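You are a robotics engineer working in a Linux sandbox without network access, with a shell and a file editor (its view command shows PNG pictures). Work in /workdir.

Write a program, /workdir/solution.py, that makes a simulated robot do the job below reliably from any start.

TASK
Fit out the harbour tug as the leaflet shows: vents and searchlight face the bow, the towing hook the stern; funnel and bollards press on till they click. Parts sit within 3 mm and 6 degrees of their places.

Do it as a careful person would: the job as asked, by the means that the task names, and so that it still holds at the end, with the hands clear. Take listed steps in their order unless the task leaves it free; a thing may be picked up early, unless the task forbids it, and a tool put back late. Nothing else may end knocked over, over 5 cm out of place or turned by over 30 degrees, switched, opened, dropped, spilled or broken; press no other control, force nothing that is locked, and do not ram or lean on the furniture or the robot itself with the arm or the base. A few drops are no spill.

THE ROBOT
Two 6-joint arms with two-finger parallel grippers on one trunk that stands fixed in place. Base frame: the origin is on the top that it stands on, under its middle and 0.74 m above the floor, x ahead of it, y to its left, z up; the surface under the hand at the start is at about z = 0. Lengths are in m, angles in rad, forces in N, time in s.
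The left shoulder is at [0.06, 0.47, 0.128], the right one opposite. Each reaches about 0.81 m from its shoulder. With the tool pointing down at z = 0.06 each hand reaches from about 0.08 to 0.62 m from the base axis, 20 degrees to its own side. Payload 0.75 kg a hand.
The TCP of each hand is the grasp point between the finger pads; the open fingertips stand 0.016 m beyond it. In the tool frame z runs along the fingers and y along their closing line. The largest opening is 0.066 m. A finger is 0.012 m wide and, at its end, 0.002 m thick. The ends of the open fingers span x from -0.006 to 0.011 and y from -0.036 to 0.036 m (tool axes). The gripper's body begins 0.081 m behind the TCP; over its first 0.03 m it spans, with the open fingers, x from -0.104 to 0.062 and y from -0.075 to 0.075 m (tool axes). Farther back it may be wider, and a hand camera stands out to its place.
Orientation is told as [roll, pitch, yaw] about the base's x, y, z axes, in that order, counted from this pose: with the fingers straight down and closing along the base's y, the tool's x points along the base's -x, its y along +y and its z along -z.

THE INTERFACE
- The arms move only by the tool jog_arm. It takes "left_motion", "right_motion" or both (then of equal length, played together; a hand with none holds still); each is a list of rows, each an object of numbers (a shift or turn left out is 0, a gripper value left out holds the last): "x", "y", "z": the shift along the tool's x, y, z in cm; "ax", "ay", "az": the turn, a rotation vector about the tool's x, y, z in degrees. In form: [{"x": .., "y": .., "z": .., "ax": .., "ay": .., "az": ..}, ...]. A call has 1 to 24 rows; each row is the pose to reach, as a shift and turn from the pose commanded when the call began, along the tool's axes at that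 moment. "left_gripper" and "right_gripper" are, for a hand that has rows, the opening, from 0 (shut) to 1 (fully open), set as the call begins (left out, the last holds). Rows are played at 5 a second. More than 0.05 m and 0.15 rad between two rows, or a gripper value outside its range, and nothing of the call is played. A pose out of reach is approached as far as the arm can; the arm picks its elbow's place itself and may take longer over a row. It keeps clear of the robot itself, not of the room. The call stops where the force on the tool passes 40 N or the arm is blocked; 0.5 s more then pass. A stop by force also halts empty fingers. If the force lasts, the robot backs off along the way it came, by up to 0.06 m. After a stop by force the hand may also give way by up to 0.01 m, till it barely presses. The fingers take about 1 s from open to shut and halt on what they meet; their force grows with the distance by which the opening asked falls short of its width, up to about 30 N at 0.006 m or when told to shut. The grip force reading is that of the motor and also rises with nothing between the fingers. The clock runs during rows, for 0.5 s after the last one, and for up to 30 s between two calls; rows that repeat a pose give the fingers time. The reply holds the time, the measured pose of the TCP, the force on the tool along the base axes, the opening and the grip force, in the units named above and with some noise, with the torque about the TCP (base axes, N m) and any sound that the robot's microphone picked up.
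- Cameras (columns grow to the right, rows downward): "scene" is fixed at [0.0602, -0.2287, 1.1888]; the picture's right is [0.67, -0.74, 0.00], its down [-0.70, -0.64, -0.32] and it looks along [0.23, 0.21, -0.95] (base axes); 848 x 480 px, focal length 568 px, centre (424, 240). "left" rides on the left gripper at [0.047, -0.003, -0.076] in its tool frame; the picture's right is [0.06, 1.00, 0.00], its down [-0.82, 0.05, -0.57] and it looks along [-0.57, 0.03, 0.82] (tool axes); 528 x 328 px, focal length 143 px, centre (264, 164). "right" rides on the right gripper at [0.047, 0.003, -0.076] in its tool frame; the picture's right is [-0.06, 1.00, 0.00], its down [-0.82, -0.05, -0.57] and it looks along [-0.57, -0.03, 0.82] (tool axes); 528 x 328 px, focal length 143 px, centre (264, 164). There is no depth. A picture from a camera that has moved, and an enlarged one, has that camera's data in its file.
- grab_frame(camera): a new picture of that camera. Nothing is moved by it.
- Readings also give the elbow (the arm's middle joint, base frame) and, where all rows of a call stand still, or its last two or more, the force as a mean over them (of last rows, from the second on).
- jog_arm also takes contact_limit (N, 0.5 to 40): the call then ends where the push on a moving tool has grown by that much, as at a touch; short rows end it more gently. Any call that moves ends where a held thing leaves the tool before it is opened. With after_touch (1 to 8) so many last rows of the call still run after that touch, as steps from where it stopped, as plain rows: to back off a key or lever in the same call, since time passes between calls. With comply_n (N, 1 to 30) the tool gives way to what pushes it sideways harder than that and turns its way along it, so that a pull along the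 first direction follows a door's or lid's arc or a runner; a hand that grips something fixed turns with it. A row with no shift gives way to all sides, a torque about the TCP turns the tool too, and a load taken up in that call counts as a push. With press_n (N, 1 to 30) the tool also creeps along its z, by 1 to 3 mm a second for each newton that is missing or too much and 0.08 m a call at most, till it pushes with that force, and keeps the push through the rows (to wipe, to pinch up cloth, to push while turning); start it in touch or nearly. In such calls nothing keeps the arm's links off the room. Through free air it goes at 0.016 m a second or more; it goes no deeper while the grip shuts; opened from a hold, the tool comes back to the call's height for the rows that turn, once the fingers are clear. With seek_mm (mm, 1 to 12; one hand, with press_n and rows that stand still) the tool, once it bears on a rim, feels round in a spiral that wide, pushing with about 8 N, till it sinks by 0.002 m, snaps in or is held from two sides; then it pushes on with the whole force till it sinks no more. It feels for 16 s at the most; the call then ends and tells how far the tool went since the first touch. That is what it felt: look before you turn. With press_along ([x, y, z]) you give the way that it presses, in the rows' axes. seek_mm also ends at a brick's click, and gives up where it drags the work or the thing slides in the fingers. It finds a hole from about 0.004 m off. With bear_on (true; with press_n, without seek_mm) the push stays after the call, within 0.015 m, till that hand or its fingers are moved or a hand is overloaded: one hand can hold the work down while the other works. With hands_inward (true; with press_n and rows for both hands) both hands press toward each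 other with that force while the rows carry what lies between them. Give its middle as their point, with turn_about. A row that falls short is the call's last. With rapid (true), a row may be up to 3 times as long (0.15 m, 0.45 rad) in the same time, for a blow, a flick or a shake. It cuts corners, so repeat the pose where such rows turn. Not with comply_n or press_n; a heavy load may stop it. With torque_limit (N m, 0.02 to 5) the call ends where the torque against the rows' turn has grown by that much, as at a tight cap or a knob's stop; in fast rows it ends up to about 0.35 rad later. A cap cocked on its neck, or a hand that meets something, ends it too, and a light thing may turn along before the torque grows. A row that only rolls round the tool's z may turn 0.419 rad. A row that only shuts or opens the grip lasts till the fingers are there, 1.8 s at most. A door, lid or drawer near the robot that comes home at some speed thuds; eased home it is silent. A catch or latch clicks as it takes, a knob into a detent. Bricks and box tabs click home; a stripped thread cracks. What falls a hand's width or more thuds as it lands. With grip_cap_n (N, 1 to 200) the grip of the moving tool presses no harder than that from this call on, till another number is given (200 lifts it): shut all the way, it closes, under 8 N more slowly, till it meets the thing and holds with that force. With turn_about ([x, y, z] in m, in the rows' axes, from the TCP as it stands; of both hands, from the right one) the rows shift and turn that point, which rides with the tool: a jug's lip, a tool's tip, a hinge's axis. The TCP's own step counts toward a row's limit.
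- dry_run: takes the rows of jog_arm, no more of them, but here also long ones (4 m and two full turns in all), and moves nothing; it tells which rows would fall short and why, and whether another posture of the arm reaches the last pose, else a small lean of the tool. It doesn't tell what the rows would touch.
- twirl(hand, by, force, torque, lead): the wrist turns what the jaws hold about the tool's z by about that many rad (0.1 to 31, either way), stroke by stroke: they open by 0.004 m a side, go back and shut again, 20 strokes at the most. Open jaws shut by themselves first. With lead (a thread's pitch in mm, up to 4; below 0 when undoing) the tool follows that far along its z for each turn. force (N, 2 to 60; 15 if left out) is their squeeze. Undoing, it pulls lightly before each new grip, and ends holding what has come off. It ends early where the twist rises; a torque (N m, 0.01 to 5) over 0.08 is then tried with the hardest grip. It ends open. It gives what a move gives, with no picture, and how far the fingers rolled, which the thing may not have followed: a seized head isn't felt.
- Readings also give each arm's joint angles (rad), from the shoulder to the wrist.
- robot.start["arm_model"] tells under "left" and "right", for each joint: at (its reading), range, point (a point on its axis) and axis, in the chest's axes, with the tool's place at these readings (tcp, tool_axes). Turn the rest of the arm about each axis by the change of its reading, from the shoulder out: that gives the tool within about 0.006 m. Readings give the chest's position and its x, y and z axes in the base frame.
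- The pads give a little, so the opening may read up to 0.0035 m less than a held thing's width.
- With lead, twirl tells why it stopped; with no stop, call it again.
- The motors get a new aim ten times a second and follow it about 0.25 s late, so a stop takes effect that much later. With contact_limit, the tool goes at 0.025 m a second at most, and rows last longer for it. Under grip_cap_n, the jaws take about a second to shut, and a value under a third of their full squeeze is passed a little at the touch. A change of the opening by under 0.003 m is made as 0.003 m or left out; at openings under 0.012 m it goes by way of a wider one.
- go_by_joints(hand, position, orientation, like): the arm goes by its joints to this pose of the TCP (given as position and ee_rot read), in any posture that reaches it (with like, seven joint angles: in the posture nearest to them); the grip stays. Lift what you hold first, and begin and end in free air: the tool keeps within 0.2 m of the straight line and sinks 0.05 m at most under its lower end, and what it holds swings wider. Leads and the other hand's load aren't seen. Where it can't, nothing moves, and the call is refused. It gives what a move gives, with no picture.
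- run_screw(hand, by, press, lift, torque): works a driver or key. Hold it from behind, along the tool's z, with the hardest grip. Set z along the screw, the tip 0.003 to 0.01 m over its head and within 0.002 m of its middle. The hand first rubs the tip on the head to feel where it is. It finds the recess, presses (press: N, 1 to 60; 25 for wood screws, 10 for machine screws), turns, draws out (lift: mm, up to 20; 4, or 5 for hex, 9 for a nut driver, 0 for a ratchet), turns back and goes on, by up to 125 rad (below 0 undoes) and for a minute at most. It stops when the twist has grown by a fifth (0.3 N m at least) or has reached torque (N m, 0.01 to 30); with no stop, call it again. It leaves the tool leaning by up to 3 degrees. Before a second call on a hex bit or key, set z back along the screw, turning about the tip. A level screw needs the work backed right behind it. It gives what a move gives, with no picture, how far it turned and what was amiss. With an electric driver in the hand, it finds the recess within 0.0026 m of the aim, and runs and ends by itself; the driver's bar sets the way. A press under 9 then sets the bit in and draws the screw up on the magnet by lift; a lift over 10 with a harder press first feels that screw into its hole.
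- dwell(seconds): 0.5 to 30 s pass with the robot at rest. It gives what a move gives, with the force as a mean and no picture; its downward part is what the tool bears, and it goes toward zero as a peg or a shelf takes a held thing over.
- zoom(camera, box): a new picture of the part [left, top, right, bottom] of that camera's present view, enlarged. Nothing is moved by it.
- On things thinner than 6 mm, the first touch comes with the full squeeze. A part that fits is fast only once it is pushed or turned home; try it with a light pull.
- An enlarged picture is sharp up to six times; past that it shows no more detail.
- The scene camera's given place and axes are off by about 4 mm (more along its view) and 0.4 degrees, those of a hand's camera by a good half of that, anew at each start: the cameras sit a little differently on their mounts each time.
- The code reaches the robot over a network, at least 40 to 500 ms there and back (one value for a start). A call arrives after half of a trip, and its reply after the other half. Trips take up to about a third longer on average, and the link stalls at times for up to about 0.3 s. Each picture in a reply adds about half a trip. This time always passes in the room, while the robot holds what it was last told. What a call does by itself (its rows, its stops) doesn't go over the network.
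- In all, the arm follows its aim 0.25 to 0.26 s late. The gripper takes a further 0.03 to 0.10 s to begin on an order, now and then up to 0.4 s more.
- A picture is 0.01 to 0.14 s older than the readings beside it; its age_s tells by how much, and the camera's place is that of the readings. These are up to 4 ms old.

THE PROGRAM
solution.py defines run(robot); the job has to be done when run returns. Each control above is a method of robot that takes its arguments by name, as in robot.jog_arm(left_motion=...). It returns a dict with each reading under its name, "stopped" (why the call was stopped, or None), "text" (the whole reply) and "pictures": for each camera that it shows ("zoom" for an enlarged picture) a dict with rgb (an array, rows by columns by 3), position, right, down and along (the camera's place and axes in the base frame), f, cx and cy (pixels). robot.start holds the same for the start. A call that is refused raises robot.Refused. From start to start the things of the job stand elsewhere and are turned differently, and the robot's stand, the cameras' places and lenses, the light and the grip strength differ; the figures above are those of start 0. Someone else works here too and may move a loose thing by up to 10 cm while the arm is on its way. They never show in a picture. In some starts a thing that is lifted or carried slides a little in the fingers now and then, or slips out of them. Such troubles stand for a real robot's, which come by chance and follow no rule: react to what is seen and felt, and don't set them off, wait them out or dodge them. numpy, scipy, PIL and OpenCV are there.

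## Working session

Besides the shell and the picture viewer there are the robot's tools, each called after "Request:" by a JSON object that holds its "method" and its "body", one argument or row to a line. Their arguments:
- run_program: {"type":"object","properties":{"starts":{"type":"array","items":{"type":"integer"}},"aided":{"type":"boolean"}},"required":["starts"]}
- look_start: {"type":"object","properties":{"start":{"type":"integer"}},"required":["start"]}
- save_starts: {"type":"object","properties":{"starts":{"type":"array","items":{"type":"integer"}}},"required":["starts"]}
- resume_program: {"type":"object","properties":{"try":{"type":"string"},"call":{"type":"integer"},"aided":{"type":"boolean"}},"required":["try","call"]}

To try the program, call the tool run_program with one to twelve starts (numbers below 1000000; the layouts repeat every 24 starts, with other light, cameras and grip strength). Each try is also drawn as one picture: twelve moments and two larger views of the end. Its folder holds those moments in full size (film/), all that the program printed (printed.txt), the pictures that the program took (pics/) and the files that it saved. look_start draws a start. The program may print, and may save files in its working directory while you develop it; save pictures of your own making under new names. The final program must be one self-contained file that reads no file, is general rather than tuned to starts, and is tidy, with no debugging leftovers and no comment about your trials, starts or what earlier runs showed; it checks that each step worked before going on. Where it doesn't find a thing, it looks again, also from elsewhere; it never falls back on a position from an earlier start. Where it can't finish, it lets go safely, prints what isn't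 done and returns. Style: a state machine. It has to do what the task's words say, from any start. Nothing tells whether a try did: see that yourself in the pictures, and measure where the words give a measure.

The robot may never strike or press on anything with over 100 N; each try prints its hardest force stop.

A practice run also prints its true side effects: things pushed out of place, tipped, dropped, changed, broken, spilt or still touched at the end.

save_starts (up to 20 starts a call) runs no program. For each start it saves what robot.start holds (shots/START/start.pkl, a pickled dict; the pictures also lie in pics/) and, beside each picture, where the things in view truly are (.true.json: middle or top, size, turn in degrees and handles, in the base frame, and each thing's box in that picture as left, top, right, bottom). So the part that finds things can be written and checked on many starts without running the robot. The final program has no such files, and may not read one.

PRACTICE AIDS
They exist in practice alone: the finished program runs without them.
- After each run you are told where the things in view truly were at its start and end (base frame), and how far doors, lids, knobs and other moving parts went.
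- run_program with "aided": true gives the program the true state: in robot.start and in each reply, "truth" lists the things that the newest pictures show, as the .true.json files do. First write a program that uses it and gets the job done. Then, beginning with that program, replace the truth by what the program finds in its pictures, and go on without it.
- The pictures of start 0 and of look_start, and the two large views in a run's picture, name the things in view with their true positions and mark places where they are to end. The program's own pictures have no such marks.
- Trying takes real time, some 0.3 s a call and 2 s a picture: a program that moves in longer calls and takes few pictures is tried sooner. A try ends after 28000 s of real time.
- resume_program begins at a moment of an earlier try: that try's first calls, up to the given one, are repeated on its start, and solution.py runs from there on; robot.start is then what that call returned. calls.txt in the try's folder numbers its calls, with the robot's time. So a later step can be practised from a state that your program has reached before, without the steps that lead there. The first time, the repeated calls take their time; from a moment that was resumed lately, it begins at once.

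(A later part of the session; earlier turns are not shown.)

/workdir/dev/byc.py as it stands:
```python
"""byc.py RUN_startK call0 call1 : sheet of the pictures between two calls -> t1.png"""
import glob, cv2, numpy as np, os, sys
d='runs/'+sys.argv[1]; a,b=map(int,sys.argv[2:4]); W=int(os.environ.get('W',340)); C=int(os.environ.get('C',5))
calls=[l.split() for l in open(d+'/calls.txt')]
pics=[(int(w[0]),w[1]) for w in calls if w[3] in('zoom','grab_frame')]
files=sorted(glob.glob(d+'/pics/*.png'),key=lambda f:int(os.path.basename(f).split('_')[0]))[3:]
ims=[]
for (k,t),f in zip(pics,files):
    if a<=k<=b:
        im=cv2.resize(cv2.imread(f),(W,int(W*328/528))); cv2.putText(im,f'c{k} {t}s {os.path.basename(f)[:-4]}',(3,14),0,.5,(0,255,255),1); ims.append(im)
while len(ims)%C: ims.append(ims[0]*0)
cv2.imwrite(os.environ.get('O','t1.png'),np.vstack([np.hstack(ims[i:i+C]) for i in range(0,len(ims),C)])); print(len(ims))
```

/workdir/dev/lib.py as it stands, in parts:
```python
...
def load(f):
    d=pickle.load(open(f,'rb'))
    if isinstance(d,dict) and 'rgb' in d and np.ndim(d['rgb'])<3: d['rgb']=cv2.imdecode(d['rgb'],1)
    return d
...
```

```bash
cd /workdir && cat src/l_job.py
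```

```text
# ---------------------------------------------------------------- the job


class Job:
    """The state machine: each state does one step, checks it, and gives the next state."""

    MOST_TRIES, MOST_PRESSES, MOST_SEARCHES, MOST_TROUBLES = 16, 7, 4, 40

    def __init__(self, robot):
        self.rig = Rig(robot, self.hear)
        self.site = Site(self.rig)
        self.arms = self.site.arms
        self.slot = self.move = self.thing = self.arm = self.seat = self.hunch = None
        self.most_fitted = self.tries = self.misses = self.searches = self.troubles = self.repeats = self.pecks = 0
        self.upset = self.quitting = False
        self.stations, self.fits, self.last_seen = [], [], None

    def hear(self, snapped):
        """Notes that the clicking part nearest to a hand has snapped home, or has popped off again."""
        def distance(slot):
            return min(gap(arm.pose(), self.site.place_of(slot))[0] for arm in self.arms)
        if self.site.hull_start is not None:
            slot = min((slot for slot in self.site.slots if slot.kind.clicks), key=distance)
            slot.clicked, slot.reviewed = snapped, False

    def wake(self):
        for arm in self.arms:
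            arm.take_up()
        for arm in self.arms:
            park(self.site, arm)
        return self.find_hull

    def find_hull(self):
        """Looks for the hull from above, or else with the hands' cameras."""
        site = self.site
        if site.find_hull(self.rig.shoot("scene")):
            return self.measure
        for arm in self.arms:
            travel(site, arm, arm.chain.solve(tool_at([0.33, arm.chain.base[1, 3] / 4, 0.3], 0))[0])
            if site.find_hull(self.rig.shoot(arm.side)):
                return self.measure
        return self.give_up

    def measure(self):
        """Finds the leaflet's stand, and how the arms' readings are off."""
        site = self.site
        for arm in self.arms:
            park(site, arm)
        shot = self.rig.shoot("scene")
        site.find_leaflet(shot)
        site.learn_from_hull(self.rig.shoot("scene", apply(site.hull(), HULL.box), 0.03))
        for arm in self.arms:
            calibrate(site, arm)
            park(site, arm)
        site.find_leaflet(shot)
        self.last_seen = site.hull()[:3, 3]
        return self.survey

    def survey(self):
        """Looks over the whole table from above."""
        site = self.site
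        for arm in self.arms:
            park(site, arm)
        site.unseen = table_points(site)
        scan(site, "scene", self.upset)
        return self.inspect

    def inspect(self):
        """Takes a hand's camera to one part that is unsure, or to one place that has been hidden."""
        site = self.site
        unsure = [thing for thing in site.loose() if thing.wants_a_look()]
        if unsure:
            thing = min(unsure, key=lambda thing: min(np.linalg.norm(thing.middle() - arm.pose()[:3, 3]) for arm in self.arms))
            arm = look_at(site, thing.skin(), 0.19 + 0.05 * bool(site.missing()), [thing], thing.eyes)
            thing.eyes.append(self.rig.eye(arm.side if arm else "scene")[:3, 3])
        elif site.missing() and len(site.unseen):
            near = np.linalg.norm(site.unseen[:, None] - site.unseen, axis=2) < 0.07
            best = np.argmax(near.sum(1) / (0.3 + np.linalg.norm(site.unseen - self.last_seen, axis=1)) ** 4)
            arm = look_at(site, site.unseen[near[best]], 0.25)
            site.unseen = site.unseen[np.linalg.norm(site.unseen - site.unseen[best], axis=1) > 0.03]
        else:
            return self.search_deck if site.missing() and self.stations else self.choose
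        if arm:
            scan(site, arm.side, self.upset)
        return self.inspect

    def look_about(self):
        """Looks for a part near the hand, when it isn't where it was thought to be."""
        site, thing = self.site, self.thing
        if thing in site.things:
            site.things.remove(thing)
        self.last_seen, self.upset = thing.middle(), self.upset or thing.kind.slender or self.misses > 1
        deck_first = self.last_seen[2] > 0.07 and self.misses % 3 < 2
        self.stations = deck_stations(site, self.last_seen, 0.16) if deck_first else []
        if deck_first:
            take_stock_aboard(site, self.rig.shoot(self.arm.side, thing.corners(), 0.04))
        scan(site, self.arm.side, self.upset)
        return self.search_deck

    def search_deck(self):
        """Looks for missing parts on one stretch of the deck."""
        site = self.site
        if not site.missing():
            return self.inspect
        if not self.stations:
            return self.survey
        points = self.stations.pop(0)
        arm = look_at(site, points, 0.2, [slot.thing for slot in site.fitted()], slant=0.25 * self.searches)
        if arm:
            site.learn_from_hull(self.rig.zoom(arm.side, *CLEAR_OF_FINGERS))
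            take_stock_aboard(site, self.rig.shoot(arm.side, points, 0.02))
        return self.search_deck

    def choose(self):
        """Turns to the next slot, once the parts that it would cover have had a second look."""
        site, self.thing, self.move = self.site, None, None
        slot = next((slot for slot in site.slots if not slot.thing), None)
        due = site.due_before(slot)
        if self.quitting or not slot and not due:
            return self.finish
        self.slot = due[0] if due else slot
        if due:
            return self.review
        if any(thing.wants_a_look() for thing in site.loose()):
            return self.inspect
        if site.missing() and self.searches < (self.MOST_SEARCHES if slot.kind in site.missing() else 1):
            self.searches, self.upset = self.searches + 1, True
            self.stations = deck_stations(site, self.last_seen, 1.0) if slot.kind in site.missing() else []
            return self.survey
        self.tries = 1 if len(site.fitted()) > self.most_fitted else self.tries + 1
        self.most_fitted = max(self.most_fitted, len(site.fitted()))
        return self.plan_move if site.loose(slot.kind) and self.tries <= self.MOST_TRIES else self.give_up

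    def plan_move(self):
        """Plans the next move: one that keeps a later part within reach, or else one for the slot."""
        site, kind, move = self.site, self.slot.kind, None
        for thing in site.loose():
            thing.raise_to_table()
        for thing in site.loose() if self.slot.step > 2 else ():
            if not move and not thing.vetted and thing.kind is not kind:
                move = forestall(site, thing)
                thing.vetted = not move or self.tries > 5
        if not move:
            self.misses += 1
            move, cost, self.slot = plan(site, kind)
            if move and self.slot.setbacks and move.thing.pose[2, 2] < 0.5 and self.tries < self.MOST_TRIES - 5:
                move = stand_up(site, move.thing) or move
            for thing in site.loose(kind) if cost > 3 * EASY_COST else ():
                other = make_room(site, thing) or (None if move else fetch(site, thing))
                if other:
                    move = other
                    break
            if not move or self.misses % 4 == 0:
                things = [move.thing] if move else site.loose(kind)
                move = next(filter(None, (shove_aside(site, thing) for thing in things if not thing.aboard())), move)
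        if not move:
            for thing in site.loose(kind):
                thing.sure, thing.eyes = thing.aboard(), []
            return self.inspect
        if isinstance(move, Move) and move.take.cost > 2 * EASY_COST and self.tries <= self.MOST_TRIES // 2:
            move = evict(site, move.thing, move.take, 3 * MM, 2 * EASY_COST) or move
        self.move, self.thing, self.arm, self.repeats, self.hunch = move, move.thing, move.arm, 0, None
        return self.shove if isinstance(move, Shove) else self.approach

    def shove(self):
        """Slides a part that the fingers can't get round to a freer place."""
        site, thing, arm, take = self.site, self.thing, self.arm, self.move.take
        go_above(site, take, take.empty, take.opening)
        before = thing.middle()
        if look_again(site, self.rig.shoot(arm.side, thing.corners(), 0.03), thing):
            if np.linalg.norm(thing.middle() - before) > 5 * MM:
                return self.choose
            self.upset = True
            for tool in [shifted(take.tool, 0.01 * unit(take.empty)), take.tool] + self.move.tools:
                go(arm, tool, 0.008)
        return self.look_about

    def approach(self):
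        """Takes the hand near the part, and has a last look at how that lies."""
        site, thing, move, planned = self.site, self.thing, self.move, self.move.take
        go_above(site, planned, planned.empty, planned.opening)
        held, room = inverse(thing.pose) @ planned.tool, Room(site.solids([thing]))
        tight = room.for_hand(planned.tool[None], planned.opening)[0]
        if not look_again(site, self.rig.shoot(self.arm.side, thing.corners(), 0.03), thing):
            return self.look_about
        tool, room = thing.pose @ held, Room(site.solids([thing]))
        source = Stance(room, thing.kind, thing.pose, site.lodged(thing))
        take = source.best_access(self.arm, tool[None], [planned.grip], move.width)
        self.repeats += 1
        if not take or take.cost > planned.cost + EASY_COST or self.repeats > 3:
            shift, turn = gap(tool, planned.tool)
            if shift > 4 * MM or turn > 5 * DEG or room.for_hand(planned.tool[None], planned.opening)[0] < tight - 3 * MM:
                return self.choose
            planned.tool = shifted(planned.tool, apply(tool, PAD[:3, 3]) - apply(planned.tool, PAD[:3, 3]))
            return self.pick
        shift, turn = gap(shifted(take.tool, take.empty), shifted(planned.tool, planned.empty))
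        move.take = take
        return self.approach if shift > 0.012 or turn > 0.15 else self.pick

    def pick(self):
        """Grasps and lifts the part; one that may have rolled in the fingers is first to be set down in the open."""
        thing, arm, move, take = self.thing, self.arm, self.move, self.move.take
        go(arm, shifted(take.tool, take.empty))
        if thing.aboard():
            self.site.doubt_fitted()
        if not grasp(take, thing, move.width):
            self.upset = True
            arm.shunned.append(take.tool)
            arm.set_fingers(take.opening)
            go(arm, shifted(take.tool, take.empty))
            return self.look_about
        thing.holder, arm.load, self.repeats = arm, thing, 0
        rolled = move.rolls and allow_for_roll(arm, thing)
        for shift in take.loaded:
            go(arm, shifted(take.tool, shift))
        return self.put_aside if rolled and move.target.seated and self.tries < self.MOST_TRIES - 5 else self.carry

    def carry(self):
        """Takes the part to just over its target, or over the open table if it sits badly in the fingers."""
        move, arm = self.move, self.arm
        self.repeats += 1
        leave = self.repeats < 5 and move.target.access_with(arm, self.thing.grip, move.width)
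        if not leave or leave.cost > move.worst_leave:
            self.slot.setbacks += move.target.seated
            move.target, leave = place_for_load(self.site, arm, move.width) or way_back(self.site, move)
            move.worst_leave = leave.cost + 2 * EASY_COST
        move.leave = leave
        go_above(self.site, leave, leave.loaded[-1])
        return self.align

    def align(self):
        """Looks at how the part sits in the fingers, and at where it is to go."""
        site, move, arm, thing = self.site, self.move, self.arm, self.thing
        if is_empty(arm, move.width):
            raise Trouble("the part is gone from the fingers")
        if not study_grip(site, arm) and move.target.seated and self.tries < 3:
            return self.put_aside
        shift, turn = gap(move.leave.grip, thing.grip)
        if (shift > 4 * MM or turn > 6 * DEG) and self.repeats < 6:
            return self.carry
        self.seat = move.leave.tool @ move.leave.grip
        if move.target.seated:
            self.seat = study_ground(site, arm, self.slot) @ inverse(move.target.pose) @ self.seat
            self.hunch, self.pecks = (self.hunch, self.pecks) if self.hunch else (Hunch(), 0)
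            return self.put_aside if self.slot.bearer and site.due_before(self.slot) else self.insert
        take_stock(site, self.rig.shoot(arm.side, apply(self.seat, thing.model.box), 0.04))
        room, leave = Room(site.solids()), move.leave
        if min(room.for_load(self.seat[None], thing.model), room.for_hand(leave.tool[None], leave.opening)) < LEAST_ROOM:
            return self.put_aside if self.repeats < 8 else self.set_down
        return self.set_down

    def put_aside(self):
        """Gives up on the target, so that the part is carried to the open table."""
        self.repeats = max(self.repeats, 5)
        return self.carry

    def set_down(self):
        thing, arm = self.thing, self.arm
        tool = self.seat @ inverse(thing.grip)
        go(arm, shifted(tool, 0.008 * UP))
        bear_down(arm, shifted(tool, -MM * UP), 1.0, 0.006)
        thing.pose, thing.cov = self.seat, level_doubt(self.seat, 3, 0.5, 0.4, 4)
        thing.moves, thing.vetted, thing.holder = thing.moves + 1, True, None
        self.upset |= thing.fallen()
        self.let_go(0.0)
        return self.choose

    def insert(self):
        """Makes one try at the seat; after a miss the grip is looked at anew."""
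        site, thing, arm, slot = self.site, self.thing, self.arm, self.slot
        self.pecks += 1
        if try_seat(site, arm, slot, self.seat, self.hunch, 5.0 if thing.kind.clicks else 5.0 + min(2 * self.tries, 8)):
            if slot.bearer and not thing.kind.clicks:
                self.seat = site.home_of(slot)
                take_up_play(arm, self.seat)
            site.fit_into(slot, thing)
            self.fits = []
            self.let_go(1.5)
            return self.verify
        study_grip(site, arm)
        shift, turn = gap(self.move.leave.grip, thing.grip)
        if self.pecks % 6 and shift < 4 * MM and turn < 6 * DEG:
            return self.insert
        go(arm, shifted(arm.pose(), 0.02 * UP))
        arm.take_up()
        if self.pecks >= 12 + 2 * min(self.tries, 4):
            arm.shunned.append(self.move.leave.tool)
            return self.put_aside
        return self.carry

    def let_go(self, force):
        """Centres the part, opens the fingers while it bears on its seat with a force, and draws the hand away."""
        arm, leave = self.arm, self.move.leave
        nudge = np.clip(1.5 * (self.seat - arm.pose() @ self.thing.grip)[:3, 3], -MM, MM) * [1, 1, 0]
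        arm.load, self.misses = None, 0
        arm.slide(shifted(arm.pose(), nudge), push=-force * UP)
        here = arm.pose()
        arm.set_fingers(leave.opening)
        if gap(here, arm.pose())[0] > 1.5 * MM:
            ease_to(arm, here, (1.0, 1.0, 1.0), 2)
        go(arm, shifted(here, leave.empty))

    def review(self):
        """Goes for a second look at a fitted part, from a side that shows its height."""
        site, thing = self.site, self.slot.thing
        self.thing, self.slot.reviewed, thing.eyes, self.fits = thing, True, [], []
        if not seen_aslant(site, self.arm, thing):
            self.arm = look_at(site, thing.skin(), 0.18, [thing], slant=0.7) or self.arm
        return self.verify

    def verify(self):
        """Looks whether the part sits in its place, and again from elsewhere if it doesn't seem to."""
        site, thing, slot = self.site, self.thing, self.slot
        if self.fits:
            self.arm = look_at(site, thing.skin(), 0.17, [thing], thing.eyes, 0.6) or self.arm
        self.seat = study_ground(site, self.arm, slot)
        shot = self.rig.shoot(self.arm.side, apply(self.seat, thing.model.box), 0.014)
        self.fits.append(study_seated(site, shot, thing, self.seat))
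        thing.eyes.append(shot.pose()[:3, 3])
        if sum(1 if fit.seated else -int(borne_out(fit)) for fit in self.fits) < 1:
            if len(self.fits) == 1 and self.move and not borne_out(self.fits[0]):
                return self.feel
            return self.verify if len(self.fits) < 3 + any(fit.seated for fit in self.fits) else self.mend
        play = np.clip((inverse(self.seat) @ self.fits[-1].pose)[:3, 3], -MM, MM) * [0.6, 0.6, 0]
        thing.pose, self.searches = site.place_of(slot) @ frame(play), 0
        return self.press if slot.wants_click() and slot.presses < self.MOST_PRESSES else self.choose

    def feel(self):
        """Shuts the fingers that have just let go of a part, in case it has stayed on one of them."""
        thing, arm = self.thing, self.arm
        arm.set_fingers(0.0)
        if is_empty(arm, self.move.width):
            arm.set_fingers(self.move.leave.opening)
            return self.verify
        self.slot.clear()
        thing.slot, thing.holder, arm.load, self.repeats = None, arm, thing, 0
        return self.carry

    def mend(self):
        """Decides what is to be done about a part that isn't in its place."""
        thing, slot, fit = self.thing, self.slot, max(self.fits, key=lambda fit: fit.support)
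        if borne_out(fit) and on_its_stud(thing.kind, self.seat, fit.pose) and slot.presses < 2 and thing.votes.argmax() == 0:
            return self.press
        slot.clear()
        self.site.doubt_fitted()
        thing.slot, self.upset = None, True
        if not borne_out(fit):
            return self.look_about
        thing.pose = fit.pose
        thing.face_as_seen()
        thing.cov = level_doubt(thing.pose, 1, 1, 2, 2)
        return self.choose

    def press(self):
        """Presses a part home with the shut fingertips."""
        site, thing, slot = self.site, self.thing, self.slot
        slot.presses, thing.eyes, self.fits, self.move = slot.presses + 1, [], [], None
        access = way_to_press(site, thing)
        if access:
            self.arm = arm = access.arm
            go_above(site, access, access.empty, 0.0)
            top = apply(study_ground(site, arm, slot), thing.kind.crown)
            tool = shifted(access.tool, top - apply(thing.pose, thing.kind.crown))
            touch_top(arm, slot, tool)
            press_home(arm, slot, min(28 + slot.presses, 30) if thing.kind.clicks else 20)
            go(arm, shifted(tool, 0.01 * UP))
            go(arm, shifted(tool, access.empty))
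            arm.set_fingers(FULL_OPENING / 2)
            if slot.wants_click():
                arm.shunned.append(access.tool)
        return self.verify

    def recover(self):
        """Gets the arms going again after a step went wrong."""
        site, arm, thing = self.site, self.arm, self.thing
        self.troubles += 1
        self.quitting |= self.troubles > self.MOST_TROUBLES
        if self.troubles > self.MOST_TROUBLES + 6:
            return self.report
        if arm and arm.load:
            self.rig.call("dwell", seconds=1.0)
            if is_empty(arm, self.move.width):
                thing.pose, thing.holder, arm.load = arm.pose() @ thing.grip, None, None
                return self.find_dropped
        for one in self.arms:
            if one.adrift:
                back_off(site, one)
        if arm and arm.load:
            arm.shunned.append(self.move.leave.tool)
            return self.put_aside if self.quitting else self.carry
        if self.quitting:
            return self.finish
        if self.last_seen is None:
            return self.find_hull if site.hull_start is None else self.measure
        if thing and thing.slot:
            return self.verify
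        if self.move:
            self.move.arm.shunned.append(self.move.take.tool)
        return self.inspect

    def find_dropped(self):
        """Frees the hand from which a part has slipped; over its seat, the part may have fallen into place."""
        thing, arm, slot = self.thing, self.arm, self.slot
        self.upset = True
        self.site.things.remove(thing)
        for one in self.arms:
            back_off(self.site, one)
        arm.set_fingers(FULL_OPENING)
        if not self.move.target.seated or np.linalg.norm((thing.pose - self.move.target.pose)[:2, 3]) > 0.01:
            return self.look_about
        self.site.things.append(thing)
        self.site.fit_into(slot, thing)
        self.fits, self.move = [], None
        return self.verify

    def give_up(self):
        self.quitting = True
        return self.finish

    def finish(self):
        for arm in self.arms:
            park(self.site, arm)
        return self.report

    def report(self):
        undone = [slot.kind.name for slot in self.site.slots if not slot.thing]
        unheard = [slot.kind.name for slot in self.site.fitted() if slot.wants_click()]
        if undone:
            print("Not fitted: " + ", ".join(undone))
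        if unheard:
            print("In place, but not heard to click: " + ", ".join(unheard))
        if not undone and not unheard:
            print("The tug is fitted out.")


def run(robot):
    job = Job(robot)
    state = job.wake
    while state:
        try:
            state = state()
        except (Trouble, ValueError, IndexError, cv2.error):
            state = job.recover
```

```bash
cd /workdir && python3 - <<'E'
import json,glob
for f in glob.glob('shots/2101/pics/*.true.json'):
    d=json.load(open(f))
    L=d if isinstance(d,list) else d.get('things',d)
    for t in L:
        if 'boll' in json.dumps(t) or 'hull' in json.dumps(t) or 'lifeb' in json.dumps(t): print(f[-20:],json.dumps(t)[:200])
E
python3 dev/byc.py 062_start2101 278 420
```

```text
/000_scene.true.json {"name": "lifeboat", "centre": [0.478, 0.041, 0.013], "size": [0.056, 0.025, 0.026], "yaw": -5.0, "tilt": 0, "foot_top_z": [0.0, 0.026], "box": [384, 148, 394, 170]}
/000_right.true.json {"name": "lifeboat", "centre": [0.478, 0.041, 0.013], "size": [0.056, 0.025, 0.026], "yaw": -5.0, "tilt": 0, "foot_top_z": [0.0, 0.026], "box": [430, 130, 455, 146]}
s/000_left.true.json {"name": "lifeboat", "centre": [0.478, 0.041, 0.013], "size": [0.056, 0.025, 0.026], "yaw": -5.0, "tilt": 0, "foot_top_z": [0.0, 0.026], "box": [21, 97, 58, 125]}
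90
```

```bash
cd /workdir && W=260 C=7 python3 dev/byc.py 062_start2101 278 365; sed -n 285,345p runs/062_start2101/calls.txt | tr '\n' ';' | cut -c1-2500
```

```text
56
285 459.0 s zoom;286 460.5 s jog_arm;287 461.9 s jog_arm;288 463.1 s jog_arm;289 465.1 s jog_arm;290 466.8 s jog_arm;291 500.3 s jog_arm;292 505.6 s jog_arm;293 508.8 s jog_arm;294 509.3 s zoom;295 511.7 s jog_arm;296 513.1 s jog_arm;297 516.2 s jog_arm;298 517.9 s jog_arm;299 520.3 s jog_arm;300 520.7 s grab_frame;301 521.5 s zoom;302 523.5 s zoom;303 525.5 s zoom;304 526.3 s zoom;305 527.1 s zoom;306 532.6 s jog_arm;307 534.7 s jog_arm;308 535.2 s grab_frame;309 536.1 s zoom;310 537.4 s zoom;311 540.2 s zoom;312 541.0 s zoom;313 542.3 s zoom;314 543.5 s zoom;315 544.5 s zoom;316 545.8 s zoom;317 548.1 s zoom;318 550.5 s zoom;319 556.1 s jog_arm;320 558.9 s jog_arm;321 559.4 s grab_frame;322 560.2 s zoom;323 562.5 s zoom;324 563.4 s zoom;325 564.1 s zoom;326 565.2 s zoom;327 571.1 s jog_arm;328 573.1 s jog_arm;329 576.5 s jog_arm;330 577.1 s grab_frame;331 578.0 s zoom;332 578.7 s zoom;333 579.6 s zoom;334 580.4 s zoom;335 581.3 s zoom;336 582.5 s zoom;337 586.2 s jog_arm;338 590.9 s jog_arm;339 592.0 s jog_arm;340 592.6 s grab_frame;341 593.4 s zoom;342 594.3 s zoom;343 595.0 s zoom;344 595.8 s zoom;345 597.6 s zoom;
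```

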